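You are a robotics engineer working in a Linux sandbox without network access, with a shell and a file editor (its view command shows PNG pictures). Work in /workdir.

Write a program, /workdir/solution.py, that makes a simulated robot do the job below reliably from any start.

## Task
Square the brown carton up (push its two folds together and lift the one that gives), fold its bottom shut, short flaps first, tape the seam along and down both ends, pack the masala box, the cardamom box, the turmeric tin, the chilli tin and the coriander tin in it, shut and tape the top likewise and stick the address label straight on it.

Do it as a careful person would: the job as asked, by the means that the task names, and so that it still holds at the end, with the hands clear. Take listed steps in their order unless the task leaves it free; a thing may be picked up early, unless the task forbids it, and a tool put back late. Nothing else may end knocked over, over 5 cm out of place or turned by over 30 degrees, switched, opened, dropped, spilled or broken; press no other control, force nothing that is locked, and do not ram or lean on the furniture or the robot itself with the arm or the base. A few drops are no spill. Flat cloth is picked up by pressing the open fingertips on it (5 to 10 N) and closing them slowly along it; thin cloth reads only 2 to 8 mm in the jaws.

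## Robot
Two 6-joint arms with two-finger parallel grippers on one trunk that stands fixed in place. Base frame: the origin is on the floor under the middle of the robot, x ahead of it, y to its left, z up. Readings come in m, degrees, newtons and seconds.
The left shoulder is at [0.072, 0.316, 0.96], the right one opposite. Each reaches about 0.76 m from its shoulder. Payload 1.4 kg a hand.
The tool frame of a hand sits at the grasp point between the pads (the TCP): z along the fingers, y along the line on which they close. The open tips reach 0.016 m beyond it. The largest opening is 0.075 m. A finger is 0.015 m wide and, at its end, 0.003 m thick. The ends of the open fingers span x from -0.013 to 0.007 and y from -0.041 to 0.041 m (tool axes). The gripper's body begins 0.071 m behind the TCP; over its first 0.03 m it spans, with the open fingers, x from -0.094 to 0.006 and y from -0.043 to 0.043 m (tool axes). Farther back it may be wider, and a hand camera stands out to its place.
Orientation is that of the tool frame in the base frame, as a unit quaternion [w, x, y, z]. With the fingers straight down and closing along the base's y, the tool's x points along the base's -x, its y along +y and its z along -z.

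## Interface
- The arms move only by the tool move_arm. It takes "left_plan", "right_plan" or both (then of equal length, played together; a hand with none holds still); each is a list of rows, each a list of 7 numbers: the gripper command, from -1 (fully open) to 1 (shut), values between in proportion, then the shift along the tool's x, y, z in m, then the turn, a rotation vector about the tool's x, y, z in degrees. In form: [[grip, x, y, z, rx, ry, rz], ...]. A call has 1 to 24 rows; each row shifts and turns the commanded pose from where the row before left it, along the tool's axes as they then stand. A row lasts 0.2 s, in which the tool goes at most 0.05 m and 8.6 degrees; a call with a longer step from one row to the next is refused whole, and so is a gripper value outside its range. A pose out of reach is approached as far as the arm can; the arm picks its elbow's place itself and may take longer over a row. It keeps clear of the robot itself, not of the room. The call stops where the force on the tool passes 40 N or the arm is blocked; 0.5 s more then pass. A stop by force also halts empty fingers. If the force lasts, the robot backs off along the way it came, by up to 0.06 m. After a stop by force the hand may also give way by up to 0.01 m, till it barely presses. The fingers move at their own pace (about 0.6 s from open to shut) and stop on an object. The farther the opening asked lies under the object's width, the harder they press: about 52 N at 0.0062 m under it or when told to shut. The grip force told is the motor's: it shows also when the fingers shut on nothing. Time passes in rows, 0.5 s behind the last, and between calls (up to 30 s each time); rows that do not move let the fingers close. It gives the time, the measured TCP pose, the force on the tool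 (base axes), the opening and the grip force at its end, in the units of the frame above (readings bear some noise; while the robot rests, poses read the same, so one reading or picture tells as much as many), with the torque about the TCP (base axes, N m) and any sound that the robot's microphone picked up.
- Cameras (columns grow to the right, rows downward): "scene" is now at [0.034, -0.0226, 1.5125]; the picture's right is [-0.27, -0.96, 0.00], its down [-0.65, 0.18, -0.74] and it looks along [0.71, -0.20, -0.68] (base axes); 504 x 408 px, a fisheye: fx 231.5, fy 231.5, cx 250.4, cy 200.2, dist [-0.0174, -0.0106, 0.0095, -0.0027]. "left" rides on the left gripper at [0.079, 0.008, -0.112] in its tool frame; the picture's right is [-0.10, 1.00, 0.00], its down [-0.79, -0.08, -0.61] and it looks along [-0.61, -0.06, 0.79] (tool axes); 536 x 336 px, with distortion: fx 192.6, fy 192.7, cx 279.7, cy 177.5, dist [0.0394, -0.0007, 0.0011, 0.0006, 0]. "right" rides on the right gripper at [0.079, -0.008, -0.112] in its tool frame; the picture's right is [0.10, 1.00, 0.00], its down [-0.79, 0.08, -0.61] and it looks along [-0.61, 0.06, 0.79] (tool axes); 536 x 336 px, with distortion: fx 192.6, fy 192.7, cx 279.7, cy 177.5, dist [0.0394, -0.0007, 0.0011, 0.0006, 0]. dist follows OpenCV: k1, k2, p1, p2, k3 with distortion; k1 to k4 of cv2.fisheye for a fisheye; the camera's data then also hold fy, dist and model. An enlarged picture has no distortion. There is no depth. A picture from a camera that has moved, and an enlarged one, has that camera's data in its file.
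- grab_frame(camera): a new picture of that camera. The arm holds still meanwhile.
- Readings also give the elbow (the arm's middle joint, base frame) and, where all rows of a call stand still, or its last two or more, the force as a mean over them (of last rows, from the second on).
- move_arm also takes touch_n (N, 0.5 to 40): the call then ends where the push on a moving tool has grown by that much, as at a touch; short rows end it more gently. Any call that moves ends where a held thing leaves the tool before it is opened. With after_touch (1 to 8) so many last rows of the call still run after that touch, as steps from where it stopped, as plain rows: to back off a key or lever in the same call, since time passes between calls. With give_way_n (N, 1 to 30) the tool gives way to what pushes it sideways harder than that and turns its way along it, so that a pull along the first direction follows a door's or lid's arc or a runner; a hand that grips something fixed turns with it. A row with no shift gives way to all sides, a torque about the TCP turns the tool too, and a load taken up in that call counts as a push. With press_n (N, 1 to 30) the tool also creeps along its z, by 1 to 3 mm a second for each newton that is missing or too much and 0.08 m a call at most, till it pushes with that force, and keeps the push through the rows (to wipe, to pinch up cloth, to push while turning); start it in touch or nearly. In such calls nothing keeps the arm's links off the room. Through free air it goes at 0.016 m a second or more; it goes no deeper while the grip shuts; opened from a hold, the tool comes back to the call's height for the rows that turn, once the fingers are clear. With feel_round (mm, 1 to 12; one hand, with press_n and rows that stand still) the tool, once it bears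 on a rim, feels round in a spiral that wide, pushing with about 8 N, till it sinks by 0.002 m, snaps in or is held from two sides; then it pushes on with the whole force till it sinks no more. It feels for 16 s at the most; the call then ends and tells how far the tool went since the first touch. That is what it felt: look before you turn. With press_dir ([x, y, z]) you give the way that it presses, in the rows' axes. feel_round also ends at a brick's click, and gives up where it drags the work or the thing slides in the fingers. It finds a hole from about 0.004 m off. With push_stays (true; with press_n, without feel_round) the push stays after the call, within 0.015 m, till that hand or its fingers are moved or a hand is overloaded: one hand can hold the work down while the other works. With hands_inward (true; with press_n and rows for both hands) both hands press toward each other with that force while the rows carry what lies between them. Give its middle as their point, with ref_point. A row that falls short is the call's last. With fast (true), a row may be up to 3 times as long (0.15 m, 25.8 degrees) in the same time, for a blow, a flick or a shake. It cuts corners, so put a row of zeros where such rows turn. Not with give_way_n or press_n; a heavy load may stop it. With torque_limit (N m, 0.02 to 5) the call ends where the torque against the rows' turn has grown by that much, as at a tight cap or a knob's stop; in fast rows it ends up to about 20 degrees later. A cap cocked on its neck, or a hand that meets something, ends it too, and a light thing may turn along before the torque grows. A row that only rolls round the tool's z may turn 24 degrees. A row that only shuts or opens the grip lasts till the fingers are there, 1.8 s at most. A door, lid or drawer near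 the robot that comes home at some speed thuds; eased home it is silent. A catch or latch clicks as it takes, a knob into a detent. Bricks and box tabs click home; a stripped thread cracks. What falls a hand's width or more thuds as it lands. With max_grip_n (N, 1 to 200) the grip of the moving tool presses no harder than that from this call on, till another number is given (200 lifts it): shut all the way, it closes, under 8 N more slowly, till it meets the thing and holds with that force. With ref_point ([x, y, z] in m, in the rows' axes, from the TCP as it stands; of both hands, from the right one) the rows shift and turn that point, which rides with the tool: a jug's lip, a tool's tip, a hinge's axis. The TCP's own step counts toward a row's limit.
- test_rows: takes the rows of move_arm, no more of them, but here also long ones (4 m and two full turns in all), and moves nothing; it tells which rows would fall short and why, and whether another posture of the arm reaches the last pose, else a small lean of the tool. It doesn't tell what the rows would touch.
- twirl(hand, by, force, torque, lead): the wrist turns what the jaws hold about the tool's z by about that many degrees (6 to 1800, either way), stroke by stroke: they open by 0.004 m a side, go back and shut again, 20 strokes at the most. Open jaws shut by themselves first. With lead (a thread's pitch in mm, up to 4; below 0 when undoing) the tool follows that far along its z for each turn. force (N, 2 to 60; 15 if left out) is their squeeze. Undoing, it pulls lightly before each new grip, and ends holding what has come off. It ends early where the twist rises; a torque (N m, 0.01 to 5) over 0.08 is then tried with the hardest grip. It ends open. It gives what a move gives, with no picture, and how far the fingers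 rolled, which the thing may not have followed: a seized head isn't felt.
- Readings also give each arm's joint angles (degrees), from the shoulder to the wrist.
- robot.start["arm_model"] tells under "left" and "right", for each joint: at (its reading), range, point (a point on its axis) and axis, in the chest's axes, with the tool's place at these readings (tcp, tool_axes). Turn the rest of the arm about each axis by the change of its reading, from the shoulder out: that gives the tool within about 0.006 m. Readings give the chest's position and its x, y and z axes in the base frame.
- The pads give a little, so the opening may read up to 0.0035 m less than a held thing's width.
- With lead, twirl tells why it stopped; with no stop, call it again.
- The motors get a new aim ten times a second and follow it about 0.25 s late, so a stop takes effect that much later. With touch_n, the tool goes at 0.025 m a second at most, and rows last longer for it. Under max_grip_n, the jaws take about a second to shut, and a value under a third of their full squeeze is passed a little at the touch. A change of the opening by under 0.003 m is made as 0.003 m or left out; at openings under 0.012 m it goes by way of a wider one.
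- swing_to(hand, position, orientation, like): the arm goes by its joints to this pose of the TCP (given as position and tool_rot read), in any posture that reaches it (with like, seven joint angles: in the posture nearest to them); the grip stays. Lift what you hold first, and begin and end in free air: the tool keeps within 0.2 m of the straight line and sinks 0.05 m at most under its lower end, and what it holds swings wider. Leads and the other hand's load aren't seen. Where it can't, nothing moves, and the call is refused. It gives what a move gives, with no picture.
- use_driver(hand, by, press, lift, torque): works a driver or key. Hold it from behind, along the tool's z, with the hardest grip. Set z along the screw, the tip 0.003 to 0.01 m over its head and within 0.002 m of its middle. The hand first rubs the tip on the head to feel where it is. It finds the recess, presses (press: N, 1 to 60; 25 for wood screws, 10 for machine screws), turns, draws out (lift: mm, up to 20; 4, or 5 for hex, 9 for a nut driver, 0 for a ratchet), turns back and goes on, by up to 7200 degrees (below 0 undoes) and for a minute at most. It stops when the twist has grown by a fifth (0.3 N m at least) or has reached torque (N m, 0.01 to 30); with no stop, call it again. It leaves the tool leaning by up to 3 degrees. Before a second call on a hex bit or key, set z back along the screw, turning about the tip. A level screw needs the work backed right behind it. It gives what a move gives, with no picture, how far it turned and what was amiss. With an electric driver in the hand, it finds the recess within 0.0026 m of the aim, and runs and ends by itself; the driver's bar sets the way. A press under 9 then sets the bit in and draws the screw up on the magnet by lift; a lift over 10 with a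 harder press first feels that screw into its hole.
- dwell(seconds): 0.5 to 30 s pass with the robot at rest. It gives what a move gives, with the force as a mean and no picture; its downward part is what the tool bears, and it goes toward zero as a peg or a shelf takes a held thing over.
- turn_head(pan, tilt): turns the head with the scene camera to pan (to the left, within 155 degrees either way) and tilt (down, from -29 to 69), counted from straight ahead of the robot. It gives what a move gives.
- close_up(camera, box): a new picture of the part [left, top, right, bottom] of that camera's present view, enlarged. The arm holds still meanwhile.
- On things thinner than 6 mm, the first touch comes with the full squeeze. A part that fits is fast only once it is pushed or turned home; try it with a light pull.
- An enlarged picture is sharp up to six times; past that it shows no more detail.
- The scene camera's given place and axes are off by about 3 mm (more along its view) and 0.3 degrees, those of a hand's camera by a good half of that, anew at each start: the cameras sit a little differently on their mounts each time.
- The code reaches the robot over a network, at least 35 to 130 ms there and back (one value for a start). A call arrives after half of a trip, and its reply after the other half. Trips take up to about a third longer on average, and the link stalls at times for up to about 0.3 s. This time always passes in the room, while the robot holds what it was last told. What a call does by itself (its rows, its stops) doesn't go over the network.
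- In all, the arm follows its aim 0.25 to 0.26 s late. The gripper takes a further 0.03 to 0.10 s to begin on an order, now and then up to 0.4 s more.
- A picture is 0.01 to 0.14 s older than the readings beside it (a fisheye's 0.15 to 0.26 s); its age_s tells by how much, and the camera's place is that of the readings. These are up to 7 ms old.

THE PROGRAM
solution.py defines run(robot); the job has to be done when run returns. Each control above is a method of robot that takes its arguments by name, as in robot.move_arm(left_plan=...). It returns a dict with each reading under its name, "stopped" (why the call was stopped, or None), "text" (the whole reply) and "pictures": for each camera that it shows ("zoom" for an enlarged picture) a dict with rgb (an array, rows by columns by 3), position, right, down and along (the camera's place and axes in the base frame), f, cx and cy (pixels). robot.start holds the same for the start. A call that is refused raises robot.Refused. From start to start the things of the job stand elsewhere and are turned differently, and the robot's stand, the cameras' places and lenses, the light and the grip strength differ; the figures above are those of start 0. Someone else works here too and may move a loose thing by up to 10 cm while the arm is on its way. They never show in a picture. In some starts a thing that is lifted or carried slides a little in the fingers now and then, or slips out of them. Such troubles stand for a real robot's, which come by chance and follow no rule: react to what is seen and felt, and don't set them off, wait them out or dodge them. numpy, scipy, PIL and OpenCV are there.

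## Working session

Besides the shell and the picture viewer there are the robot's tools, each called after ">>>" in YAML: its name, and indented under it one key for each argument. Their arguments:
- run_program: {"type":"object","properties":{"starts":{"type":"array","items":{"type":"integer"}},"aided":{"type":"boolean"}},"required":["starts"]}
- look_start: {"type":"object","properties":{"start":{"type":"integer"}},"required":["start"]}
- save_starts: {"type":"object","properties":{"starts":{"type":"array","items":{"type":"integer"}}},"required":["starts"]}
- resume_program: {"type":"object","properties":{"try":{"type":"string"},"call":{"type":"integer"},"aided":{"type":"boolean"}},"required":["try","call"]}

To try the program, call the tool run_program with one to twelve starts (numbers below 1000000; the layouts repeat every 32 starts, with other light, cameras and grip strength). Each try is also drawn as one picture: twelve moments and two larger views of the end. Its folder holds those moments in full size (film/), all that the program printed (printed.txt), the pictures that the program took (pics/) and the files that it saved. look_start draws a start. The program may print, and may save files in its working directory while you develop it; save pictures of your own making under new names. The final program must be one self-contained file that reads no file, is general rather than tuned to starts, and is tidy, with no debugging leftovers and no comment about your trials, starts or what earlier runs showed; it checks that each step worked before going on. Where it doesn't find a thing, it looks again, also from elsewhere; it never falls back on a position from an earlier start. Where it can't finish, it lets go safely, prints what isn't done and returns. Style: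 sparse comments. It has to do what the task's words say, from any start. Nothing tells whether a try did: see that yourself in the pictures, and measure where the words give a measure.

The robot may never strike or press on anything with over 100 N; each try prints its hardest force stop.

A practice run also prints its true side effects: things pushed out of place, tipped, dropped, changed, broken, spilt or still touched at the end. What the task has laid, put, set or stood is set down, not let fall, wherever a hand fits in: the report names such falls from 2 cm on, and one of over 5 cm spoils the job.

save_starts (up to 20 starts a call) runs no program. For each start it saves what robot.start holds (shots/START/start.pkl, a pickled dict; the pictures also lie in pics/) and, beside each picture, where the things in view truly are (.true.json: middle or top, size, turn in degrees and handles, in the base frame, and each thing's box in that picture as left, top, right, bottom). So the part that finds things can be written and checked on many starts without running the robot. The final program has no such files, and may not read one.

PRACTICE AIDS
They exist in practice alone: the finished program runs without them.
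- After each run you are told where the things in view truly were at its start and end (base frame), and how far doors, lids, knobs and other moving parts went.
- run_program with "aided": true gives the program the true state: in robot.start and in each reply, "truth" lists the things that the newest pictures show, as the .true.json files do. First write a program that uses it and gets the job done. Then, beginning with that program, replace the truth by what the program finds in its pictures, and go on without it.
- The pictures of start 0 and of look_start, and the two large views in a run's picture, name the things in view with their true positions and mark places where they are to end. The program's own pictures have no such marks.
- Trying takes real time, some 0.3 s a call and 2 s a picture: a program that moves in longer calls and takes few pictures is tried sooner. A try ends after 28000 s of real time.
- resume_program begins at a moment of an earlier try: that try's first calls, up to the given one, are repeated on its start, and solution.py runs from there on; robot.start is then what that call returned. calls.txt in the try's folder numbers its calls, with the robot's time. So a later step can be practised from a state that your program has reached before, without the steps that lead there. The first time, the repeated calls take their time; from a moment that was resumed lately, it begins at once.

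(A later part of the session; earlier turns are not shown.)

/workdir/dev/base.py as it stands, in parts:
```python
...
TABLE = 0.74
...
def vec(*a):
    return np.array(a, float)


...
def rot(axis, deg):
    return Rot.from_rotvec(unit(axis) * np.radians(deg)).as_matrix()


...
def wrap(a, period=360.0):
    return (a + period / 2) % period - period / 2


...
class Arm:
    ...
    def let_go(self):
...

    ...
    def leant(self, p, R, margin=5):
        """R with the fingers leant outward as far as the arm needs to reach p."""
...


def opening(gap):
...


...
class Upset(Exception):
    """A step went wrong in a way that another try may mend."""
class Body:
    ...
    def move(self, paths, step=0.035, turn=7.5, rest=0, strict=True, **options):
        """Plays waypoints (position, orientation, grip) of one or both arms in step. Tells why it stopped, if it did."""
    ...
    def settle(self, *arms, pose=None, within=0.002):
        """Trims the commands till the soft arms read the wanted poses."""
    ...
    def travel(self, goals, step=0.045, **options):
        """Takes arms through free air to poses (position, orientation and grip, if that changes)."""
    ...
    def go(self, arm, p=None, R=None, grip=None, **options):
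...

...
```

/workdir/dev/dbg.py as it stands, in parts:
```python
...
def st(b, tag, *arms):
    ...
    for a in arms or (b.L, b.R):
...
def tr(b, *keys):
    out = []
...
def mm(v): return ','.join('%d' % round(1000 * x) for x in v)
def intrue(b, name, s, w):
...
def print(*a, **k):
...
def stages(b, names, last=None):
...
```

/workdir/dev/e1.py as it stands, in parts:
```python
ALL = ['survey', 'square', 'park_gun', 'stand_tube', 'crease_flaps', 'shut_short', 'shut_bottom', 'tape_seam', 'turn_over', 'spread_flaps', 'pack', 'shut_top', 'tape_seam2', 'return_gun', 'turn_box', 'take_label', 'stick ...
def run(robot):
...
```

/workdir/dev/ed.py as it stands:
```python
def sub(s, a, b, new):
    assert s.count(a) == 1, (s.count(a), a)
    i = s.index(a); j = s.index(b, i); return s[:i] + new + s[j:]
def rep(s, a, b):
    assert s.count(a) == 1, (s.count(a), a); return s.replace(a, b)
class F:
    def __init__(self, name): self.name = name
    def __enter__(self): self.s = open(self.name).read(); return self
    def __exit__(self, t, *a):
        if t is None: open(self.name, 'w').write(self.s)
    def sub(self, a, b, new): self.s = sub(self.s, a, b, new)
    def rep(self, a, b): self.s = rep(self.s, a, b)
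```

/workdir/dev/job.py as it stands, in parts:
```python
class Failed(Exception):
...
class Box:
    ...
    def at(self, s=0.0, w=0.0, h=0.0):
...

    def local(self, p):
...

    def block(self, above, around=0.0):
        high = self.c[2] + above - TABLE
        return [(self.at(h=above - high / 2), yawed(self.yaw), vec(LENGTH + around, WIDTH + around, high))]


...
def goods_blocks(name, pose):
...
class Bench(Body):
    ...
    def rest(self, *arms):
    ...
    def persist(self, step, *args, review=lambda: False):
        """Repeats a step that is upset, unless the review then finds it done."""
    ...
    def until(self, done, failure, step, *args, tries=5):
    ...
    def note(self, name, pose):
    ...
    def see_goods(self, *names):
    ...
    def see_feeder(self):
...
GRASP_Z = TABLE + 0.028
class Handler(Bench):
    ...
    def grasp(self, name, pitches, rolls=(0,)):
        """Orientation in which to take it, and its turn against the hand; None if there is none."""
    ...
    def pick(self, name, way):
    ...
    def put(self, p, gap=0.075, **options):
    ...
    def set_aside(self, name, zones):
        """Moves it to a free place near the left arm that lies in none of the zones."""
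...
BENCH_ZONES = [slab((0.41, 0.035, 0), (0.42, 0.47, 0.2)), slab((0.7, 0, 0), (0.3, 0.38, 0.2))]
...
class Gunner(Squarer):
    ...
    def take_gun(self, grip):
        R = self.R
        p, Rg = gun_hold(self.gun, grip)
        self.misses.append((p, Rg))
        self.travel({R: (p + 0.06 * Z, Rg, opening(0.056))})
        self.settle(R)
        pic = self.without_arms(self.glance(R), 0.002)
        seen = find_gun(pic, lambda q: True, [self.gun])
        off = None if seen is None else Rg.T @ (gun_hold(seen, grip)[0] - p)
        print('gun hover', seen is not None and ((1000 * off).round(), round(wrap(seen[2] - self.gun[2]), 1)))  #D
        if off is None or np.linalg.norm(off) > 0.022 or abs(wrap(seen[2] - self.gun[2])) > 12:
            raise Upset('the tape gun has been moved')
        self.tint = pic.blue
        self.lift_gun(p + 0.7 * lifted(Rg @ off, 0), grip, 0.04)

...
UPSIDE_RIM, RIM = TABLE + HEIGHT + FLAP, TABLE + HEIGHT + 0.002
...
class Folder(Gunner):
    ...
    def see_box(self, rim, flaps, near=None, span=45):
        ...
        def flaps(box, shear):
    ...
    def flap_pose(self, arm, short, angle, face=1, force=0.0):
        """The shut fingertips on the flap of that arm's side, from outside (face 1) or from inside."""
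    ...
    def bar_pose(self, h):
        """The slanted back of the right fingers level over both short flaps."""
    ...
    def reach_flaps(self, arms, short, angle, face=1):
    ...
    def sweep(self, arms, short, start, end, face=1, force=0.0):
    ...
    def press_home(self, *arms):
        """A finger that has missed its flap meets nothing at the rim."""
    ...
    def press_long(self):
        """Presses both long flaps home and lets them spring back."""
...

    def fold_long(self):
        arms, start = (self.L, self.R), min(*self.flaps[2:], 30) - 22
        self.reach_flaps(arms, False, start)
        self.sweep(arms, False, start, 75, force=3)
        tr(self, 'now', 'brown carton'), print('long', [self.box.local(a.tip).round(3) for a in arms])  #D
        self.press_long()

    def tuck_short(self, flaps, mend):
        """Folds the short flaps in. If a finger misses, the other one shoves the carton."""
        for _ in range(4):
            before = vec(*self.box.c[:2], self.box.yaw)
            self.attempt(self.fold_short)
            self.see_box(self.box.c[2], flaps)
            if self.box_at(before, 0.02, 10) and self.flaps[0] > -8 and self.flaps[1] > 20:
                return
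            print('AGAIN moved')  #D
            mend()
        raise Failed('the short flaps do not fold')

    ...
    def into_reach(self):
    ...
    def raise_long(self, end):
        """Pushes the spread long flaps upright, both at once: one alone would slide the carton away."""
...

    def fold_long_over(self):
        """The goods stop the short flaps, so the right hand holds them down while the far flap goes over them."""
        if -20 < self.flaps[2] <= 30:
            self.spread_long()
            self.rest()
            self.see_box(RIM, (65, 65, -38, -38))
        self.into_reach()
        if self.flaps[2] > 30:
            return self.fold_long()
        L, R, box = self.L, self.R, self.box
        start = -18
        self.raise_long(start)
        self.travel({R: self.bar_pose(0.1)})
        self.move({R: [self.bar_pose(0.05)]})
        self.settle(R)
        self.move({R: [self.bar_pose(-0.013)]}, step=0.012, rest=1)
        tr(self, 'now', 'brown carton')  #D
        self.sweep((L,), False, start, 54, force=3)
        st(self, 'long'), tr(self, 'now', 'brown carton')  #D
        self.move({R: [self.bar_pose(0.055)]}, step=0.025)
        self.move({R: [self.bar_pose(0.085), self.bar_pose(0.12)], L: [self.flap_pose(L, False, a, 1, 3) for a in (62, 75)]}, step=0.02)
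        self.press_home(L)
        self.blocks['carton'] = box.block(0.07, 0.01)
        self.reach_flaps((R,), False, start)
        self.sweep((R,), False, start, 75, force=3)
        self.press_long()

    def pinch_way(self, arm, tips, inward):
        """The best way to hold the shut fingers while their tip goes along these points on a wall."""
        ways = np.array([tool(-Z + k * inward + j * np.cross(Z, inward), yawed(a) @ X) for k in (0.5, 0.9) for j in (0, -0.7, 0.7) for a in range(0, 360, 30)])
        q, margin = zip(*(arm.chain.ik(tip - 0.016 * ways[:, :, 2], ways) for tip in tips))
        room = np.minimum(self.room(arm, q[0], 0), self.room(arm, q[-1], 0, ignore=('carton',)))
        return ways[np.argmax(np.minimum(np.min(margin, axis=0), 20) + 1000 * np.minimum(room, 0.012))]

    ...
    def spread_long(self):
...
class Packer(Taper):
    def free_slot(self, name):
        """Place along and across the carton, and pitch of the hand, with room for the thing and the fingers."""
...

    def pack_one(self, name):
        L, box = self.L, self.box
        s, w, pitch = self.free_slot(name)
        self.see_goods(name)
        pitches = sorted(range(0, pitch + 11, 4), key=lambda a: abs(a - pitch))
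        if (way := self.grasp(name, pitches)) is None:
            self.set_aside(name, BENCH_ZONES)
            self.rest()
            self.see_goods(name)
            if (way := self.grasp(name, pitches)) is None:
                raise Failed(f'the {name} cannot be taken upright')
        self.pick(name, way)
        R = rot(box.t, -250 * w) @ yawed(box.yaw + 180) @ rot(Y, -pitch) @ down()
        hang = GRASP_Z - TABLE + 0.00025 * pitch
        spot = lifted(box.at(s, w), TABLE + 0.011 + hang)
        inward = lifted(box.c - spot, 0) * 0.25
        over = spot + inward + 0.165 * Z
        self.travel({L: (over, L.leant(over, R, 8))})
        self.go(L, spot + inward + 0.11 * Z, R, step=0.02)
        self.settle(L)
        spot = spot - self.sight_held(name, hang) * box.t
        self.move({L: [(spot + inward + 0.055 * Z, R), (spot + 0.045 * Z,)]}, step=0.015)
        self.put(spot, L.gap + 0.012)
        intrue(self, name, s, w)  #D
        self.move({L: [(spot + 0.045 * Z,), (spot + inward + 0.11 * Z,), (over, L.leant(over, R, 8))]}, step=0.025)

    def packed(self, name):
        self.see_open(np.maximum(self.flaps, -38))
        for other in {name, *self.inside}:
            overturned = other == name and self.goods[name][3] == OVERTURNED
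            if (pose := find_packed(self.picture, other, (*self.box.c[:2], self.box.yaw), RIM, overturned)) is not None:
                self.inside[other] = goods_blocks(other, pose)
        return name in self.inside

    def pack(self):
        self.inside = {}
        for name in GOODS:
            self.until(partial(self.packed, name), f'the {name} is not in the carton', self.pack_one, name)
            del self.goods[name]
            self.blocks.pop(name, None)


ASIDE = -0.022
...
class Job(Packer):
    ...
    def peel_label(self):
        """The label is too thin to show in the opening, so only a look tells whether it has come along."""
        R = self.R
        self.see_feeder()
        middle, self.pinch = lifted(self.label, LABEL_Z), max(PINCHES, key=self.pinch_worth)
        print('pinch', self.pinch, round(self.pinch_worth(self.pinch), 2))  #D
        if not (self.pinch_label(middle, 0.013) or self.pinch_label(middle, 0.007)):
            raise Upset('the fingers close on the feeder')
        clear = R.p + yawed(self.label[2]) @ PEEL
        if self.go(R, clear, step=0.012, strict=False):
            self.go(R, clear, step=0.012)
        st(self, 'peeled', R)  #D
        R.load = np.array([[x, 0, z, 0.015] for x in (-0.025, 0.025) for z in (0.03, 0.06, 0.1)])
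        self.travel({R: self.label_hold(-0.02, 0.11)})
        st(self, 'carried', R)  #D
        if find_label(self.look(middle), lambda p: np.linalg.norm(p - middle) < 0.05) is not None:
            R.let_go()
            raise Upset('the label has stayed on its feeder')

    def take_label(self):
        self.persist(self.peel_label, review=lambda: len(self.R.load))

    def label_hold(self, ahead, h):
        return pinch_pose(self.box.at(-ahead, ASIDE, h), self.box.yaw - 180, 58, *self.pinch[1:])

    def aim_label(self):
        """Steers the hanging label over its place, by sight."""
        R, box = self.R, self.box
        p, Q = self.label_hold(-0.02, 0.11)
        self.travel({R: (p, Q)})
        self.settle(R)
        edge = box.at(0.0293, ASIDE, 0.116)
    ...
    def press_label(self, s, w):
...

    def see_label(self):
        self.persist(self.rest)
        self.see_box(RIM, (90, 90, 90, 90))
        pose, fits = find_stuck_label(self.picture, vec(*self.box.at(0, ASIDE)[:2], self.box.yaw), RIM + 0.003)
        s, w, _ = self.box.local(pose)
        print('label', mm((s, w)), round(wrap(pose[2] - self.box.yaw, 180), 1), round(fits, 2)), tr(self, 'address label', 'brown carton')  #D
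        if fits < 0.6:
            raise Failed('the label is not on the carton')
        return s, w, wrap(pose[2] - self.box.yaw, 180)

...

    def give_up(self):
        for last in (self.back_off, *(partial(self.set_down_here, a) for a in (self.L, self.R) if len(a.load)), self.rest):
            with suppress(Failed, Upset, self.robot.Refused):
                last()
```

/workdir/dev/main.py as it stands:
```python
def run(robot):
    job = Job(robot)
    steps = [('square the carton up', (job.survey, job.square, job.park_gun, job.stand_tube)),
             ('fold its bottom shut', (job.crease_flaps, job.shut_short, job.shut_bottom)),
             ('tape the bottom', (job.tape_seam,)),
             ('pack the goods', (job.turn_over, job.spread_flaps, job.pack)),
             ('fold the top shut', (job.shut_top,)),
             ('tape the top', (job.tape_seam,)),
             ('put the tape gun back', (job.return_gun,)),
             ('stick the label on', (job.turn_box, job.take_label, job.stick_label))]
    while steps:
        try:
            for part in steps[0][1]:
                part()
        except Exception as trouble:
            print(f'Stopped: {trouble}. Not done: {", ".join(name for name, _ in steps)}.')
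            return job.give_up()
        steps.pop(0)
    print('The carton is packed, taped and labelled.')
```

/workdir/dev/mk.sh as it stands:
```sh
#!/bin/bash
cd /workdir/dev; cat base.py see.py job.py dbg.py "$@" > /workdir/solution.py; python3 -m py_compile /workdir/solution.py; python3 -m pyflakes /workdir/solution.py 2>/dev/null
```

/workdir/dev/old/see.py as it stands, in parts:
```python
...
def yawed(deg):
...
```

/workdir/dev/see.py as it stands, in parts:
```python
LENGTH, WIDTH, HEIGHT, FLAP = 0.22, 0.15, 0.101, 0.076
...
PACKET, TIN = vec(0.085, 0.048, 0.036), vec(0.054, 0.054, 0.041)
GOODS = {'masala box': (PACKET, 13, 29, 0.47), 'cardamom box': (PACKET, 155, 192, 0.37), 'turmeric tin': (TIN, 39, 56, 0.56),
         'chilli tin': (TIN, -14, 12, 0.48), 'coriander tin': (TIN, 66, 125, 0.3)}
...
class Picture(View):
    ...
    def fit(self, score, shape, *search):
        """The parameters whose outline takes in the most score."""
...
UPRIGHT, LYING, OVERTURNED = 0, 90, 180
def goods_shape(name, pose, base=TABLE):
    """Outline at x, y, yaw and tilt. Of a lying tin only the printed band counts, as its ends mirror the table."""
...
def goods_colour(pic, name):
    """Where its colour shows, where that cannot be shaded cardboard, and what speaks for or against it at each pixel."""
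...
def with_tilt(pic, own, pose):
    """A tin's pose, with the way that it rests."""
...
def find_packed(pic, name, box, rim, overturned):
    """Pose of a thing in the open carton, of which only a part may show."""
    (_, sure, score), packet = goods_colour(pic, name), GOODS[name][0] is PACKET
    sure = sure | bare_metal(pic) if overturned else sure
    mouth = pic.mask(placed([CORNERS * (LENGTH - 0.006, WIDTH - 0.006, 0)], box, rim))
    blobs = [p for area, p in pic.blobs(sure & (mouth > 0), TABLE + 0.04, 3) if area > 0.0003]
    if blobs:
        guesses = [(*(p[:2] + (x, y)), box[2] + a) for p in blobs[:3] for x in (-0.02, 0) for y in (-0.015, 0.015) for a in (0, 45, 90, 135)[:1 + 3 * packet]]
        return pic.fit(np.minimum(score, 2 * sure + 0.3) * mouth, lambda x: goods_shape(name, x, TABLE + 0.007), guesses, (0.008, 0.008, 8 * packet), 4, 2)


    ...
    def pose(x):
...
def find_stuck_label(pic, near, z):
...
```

```bash
cd /workdir/dev; python3 - <<'EOF'
from ed import *
with F('job.py') as f:
    # label
    f.rep('''        """The label is too thin to show in the opening, so only a look tells whether it has come along."""
        R = self.R
        self.see_feeder()
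        middle,''', '''        R = self.R
        R.let_go()
        middle,''')
    f.sub('''        self.travel({R: self.label_hold(-0.02, 0.11)})
        st(self, 'carried', R)  #D''', '''    def label_hold''', '''
    def take_label(self):
        """The label is too thin to show in the opening, so only a look tells whether it has come along."""
        try:
            self.see_feeder()
        except Failed:
            if not len(self.R.load):
                raise
        else:
            self.peel_label()

''')
    f.rep('''        L, R, box = self.L, self.R, self.box
        self.aim_label()''', '''        L, R, box = self.L, self.R, self.box
        self.take_label()
        self.aim_label()''')
    f.sub('''    def see_label(self):''', '''    def give_up''', '''    def labelled(self):
        self.persist(self.rest)
        self.see_box(RIM, (90, 90, 90, 90))
        self.stuck, fits = find_stuck_label(self.picture, vec(*self.box.at(0, ASIDE)[:2], self.box.yaw), RIM + 0.003)
        print('label', mm(self.box.local(self.stuck)[:2]), round(wrap(self.stuck[2] - self.box.yaw, 180), 1), round(fits, 2)), tr(self, 'address label', 'brown carton')  #D
        return fits > 0.6

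    def smooth_label(self):
        s, w, _ = self.box.local(self.stuck)
        for d in (0.038, 0, -0.038):
            self.move({self.L: [self.press_label(s + d, w)]}, step=0.015)

    def stick_label(self):
        self.until(self.labelled, 'the label is not on the carton', self.lay_label)
        self.persist(self.smooth_label)
        if not self.labelled() or abs(wrap(self.stuck[2] - self.box.yaw, 180)) > 8:
            raise Failed('the label does not lie straight')

''')
    # long flaps of the top
    f.sub('''    def fold_long_over(self):''', '''    def pinch_way''', '''    def fold_far_over(self):
        """The goods stop the short flaps, so the right hand holds them down while the far flap goes over them."""
        L, R, start = self.L, self.R, -18
        self.raise_long(start)
        self.travel({R: self.bar_pose(0.1)})
        self.move({R: [self.bar_pose(0.05)]})
        self.settle(R)
        self.move({R: [self.bar_pose(-0.013)]}, step=0.012, rest=1)
        tr(self, 'now', 'brown carton')  #D
        self.sweep((L,), False, start, 54, force=3)
        st(self, 'long'), tr(self, 'now', 'brown carton')  #D
        self.move({R: [self.bar_pose(0.055)]}, step=0.025)
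        self.move({R: [self.bar_pose(0.085), self.bar_pose(0.12)], L: [self.flap_pose(L, False, a, 1, 3) for a in (62, 75)]}, step=0.02)
        self.flaps[2:] = 50, start

    def fold_long_over(self):
        """The left hand holds the far flap down, and so the carton, while the right one folds the near flap."""
        if -20 < self.flaps[2] <= 30:
            self.spread_long()
            self.rest()
            self.see_box(RIM, (65, 65, -38, -38))
        self.into_reach()
        if self.flaps[2] > 30:
            self.push_long((self.L,), self.flaps[2])
        else:
            self.fold_far_over()
        self.press_home(self.L)
        self.blocks['carton'] = self.box.block(0.07, 0.01)
        self.push_long((self.R,), self.flaps[3])
        self.press_long()

''')
    f.sub('''    def fold_long(self):''', '''    def tuck_short''', '''    def push_long(self, arms, angle):
        start = np.clip(angle - 22, -65, 8)
        self.reach_flaps(arms, False, start)
        self.sweep(arms, False, start, 75, force=3)
        tr(self, 'now', 'brown carton'), print('long', [self.box.local(a.tip).round(3) for a in arms])  #D

    def fold_long(self):
        self.push_long((self.L, self.R), min(self.flaps[2:]))
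        self.press_long()

''')
    # goods that slip in
    f.rep('''    def block(self, above, around=0.0):''', '''    def walls(self):
        return [(self.at(s * (LENGTH - 0.002), w * (WIDTH - 0.002), -HEIGHT / 2), yawed(self.yaw), vec(LENGTH, WIDTH, HEIGHT))
                for s, w in ((1, 0), (-1, 0), (0, 1), (0, -1))]

    def block(self, above, around=0.0):''')
    f.sub('''    def pack_one(self, name):''', '''        R = rot(box.t, -250 * w)''', '''    def take_from_table(self, name, pitch):
        self.see_goods(name)
        pitches = sorted(range(0, pitch + 11, 4), key=lambda a: abs(a - pitch))
        if (way := self.grasp(name, pitches)) is None:
            self.set_aside(name, BENCH_ZONES)
            self.rest()
            self.see_goods(name)
            if (way := self.grasp(name, pitches)) is None:
                raise Failed(f'the {name} cannot be taken upright')
        self.pick(name, way)

    def take_from_carton(self, name, pitch):
        """What has slipped in is taken up again, to be set down in its place."""
        L, solid = self.L, self.blocks['carton']
        self.blocks['carton'] = sum(self.inside.values(), self.box.walls())
        way = self.grasp(name, sorted(range(0, 37, 6), key=lambda a: abs(a - pitch)), (0, -8, 8, -16, 16))
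        self.blocks['carton'] = solid
        if way is None:
            raise Failed(f'the {name} has slipped into the carton')
        over = vec(*self.goods[name][:2], GRASP_Z + 0.17)
        self.travel({L: (over, L.leant(over, way[0], 8), -1)})
        self.move({L: [(over - 0.055 * Z, way[0]), (over - 0.115 * Z,)]}, step=0.02)
        self.pick(name, way)
        self.move({L: [(over - 0.055 * Z,), (over, L.leant(over, way[0], 8))]}, step=0.02)

    def pack_one(self, name):
        L, box = self.L, self.box
        take = self.take_from_carton if self.inside.pop(name, None) else self.take_from_table
        s, w, pitch = self.free_slot(name)
        self.lowered = False
        take(name, pitch)
''')
    f.rep('''        self.put(spot, L.gap + 0.012)
''', '''        self.lowered = True
        self.put(spot, L.gap + 0.012)
''')
    f.rep('''                self.inside[other] = goods_blocks(other, pose)
        return name in self.inside
''', '''                self.inside[other] = goods_blocks(other, pose)
                if other == name:
                    self.note(name, pose)
                    if not self.lowered: print('SLIPPED IN', name, mm(self.box.local(pose[:3])[:2]), pose[2:].round()), intrue(self, name, 0, 0)  #D
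        return name in self.inside and self.lowered
''')
    f.rep("f'the {name} is not in the carton'", "f'the {name} is not in its place in the carton'")
with F('see.py') as f:
    f.rep('''    (_, sure, score), packet = goods_colour(pic, name), GOODS[name][0] is PACKET
    sure = sure | bare''', '''    (own, sure, score), packet = goods_colour(pic, name), GOODS[name][0] is PACKET
    sure = sure | bare''')
    f.rep('''        return pic.fit(np.minimum(score, 2 * sure + 0.3) * mouth, lambda x: goods_shape(name, x, TABLE + 0.007), guesses, (0.008, 0.008, 8 * packet), 4, 2)
''', '''        pose = pic.fit(np.minimum(score, 2 * sure + 0.3) * mouth, lambda x: goods_shape(name, x, TABLE + 0.007), guesses, (0.008, 0.008, 8 * packet), 4, 2)
        return vec(*pose, UPRIGHT) if packet else with_tilt(pic, own, pose)
''')
with F('main.py') as f:
    f.rep("job.turn_box, job.take_label, job.stick_label", "job.turn_box, job.stick_label")
with F('e1.py') as f:
    f.rep("'take_label', ", "")
EOF
sed -n '/def peel_label/,/def aim_label/p' job.py; grep -n "^PACKET\|^TIN\|^LENGTH\|^GOODS" see.py | cut -c1-200
cat > e12.py <<'EOF'
ALL = ['survey', 'square', 'park_gun', 'stand_tube', 'crease_flaps', 'shut_short', 'shut_bottom', 'tape_seam', 'turn_over', 'spread_flaps', 'pack', 'shut_top', 'tape_seam2', 'return_gun', 'turn_box', 'stick_label']
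class Hack(Job):
    def sight_held(self, name, hang):
        if name in self.drops:
            self.drops.remove(name)
            self.go(self.L, self.L.cp + self.rng.normal(0, 0.012, 3) * (1, 1, 0))
            self.L.let_go(); self.go(self.L, grip=-1)
            raise Upset('HACK drop ' + name)
        return Job.sight_held(self, name, hang)
    def push_long(self, arms, angle):
        if self.hack_fold and arms == (self.R,):
            self.hack_fold = False
            raise Upset('HACK fold')
        Job.push_long(self, arms, angle)
    def pinch_label(self, middle, depth):
        ok = Job.pinch_label(self, middle, depth)
        if self.hack_label:
            self.hack_label = False
            R = self.R
            self.go(R, R.cp - 0.01 * Z, grip=opening(0.045)); self.go(R, R.cp - 0.05 * R.R[:, 2], step=0.01); self.go(R, grip=1)
            print('HACK label')
        return ok
def run(robot):
    b = Hack(robot)
    b.rng = np.random.default_rng(int(abs(robot.start['left_position'][0] + robot.start['left_contact_force'][0]) * 1e5))
    b.drops = [str(n) for n in b.rng.choice(list(GOODS), 2, replace=False)]
    b.hack_fold, b.hack_label = b.rng.random(2) < 0.35
    stages(b, ALL, 'stick_label')
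EOF
./mk.sh e12.py
```

```text
    def peel_label(self):
        R = self.R
        R.let_go()
        middle, self.pinch = lifted(self.label, LABEL_Z), max(PINCHES, key=self.pinch_worth)
        print('pinch', self.pinch, round(self.pinch_worth(self.pinch), 2))  #D
        if not (self.pinch_label(middle, 0.013) or self.pinch_label(middle, 0.007)):
            raise Upset('the fingers close on the feeder')
        clear = R.p + yawed(self.label[2]) @ PEEL
        if self.go(R, clear, step=0.012, strict=False):
            self.go(R, clear, step=0.012)
        st(self, 'peeled', R)  #D
        R.load = np.array([[x, 0, z, 0.015] for x in (-0.025, 0.025) for z in (0.03, 0.06, 0.1)])

    def take_label(self):
        """The label is too thin to show in the opening, so only a look tells whether it has come along."""
        try:
            self.see_feeder()
        except Failed:
            if not len(self.R.load):
                raise
        else:
            self.peel_label()

    def label_hold(self, ahead, h):
        return pinch_pose(self.box.at(-ahead, ASIDE, h), self.box.yaw - 180, 58, *self.pinch[1:])

    def aim_label(self):
3:LENGTH, WIDTH, HEIGHT, FLAP = 0.22, 0.15, 0.101, 0.076
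5:PACKET, TIN = vec(0.085, 0.048, 0.036), vec(0.054, 0.054, 0.041)
6:GOODS = {'masala box': (PACKET, 13, 29, 0.47), 'cardamom box': (PACKET, 155, 192, 0.37), 'turmeric tin': (TIN, 39, 56, 0.56),
```

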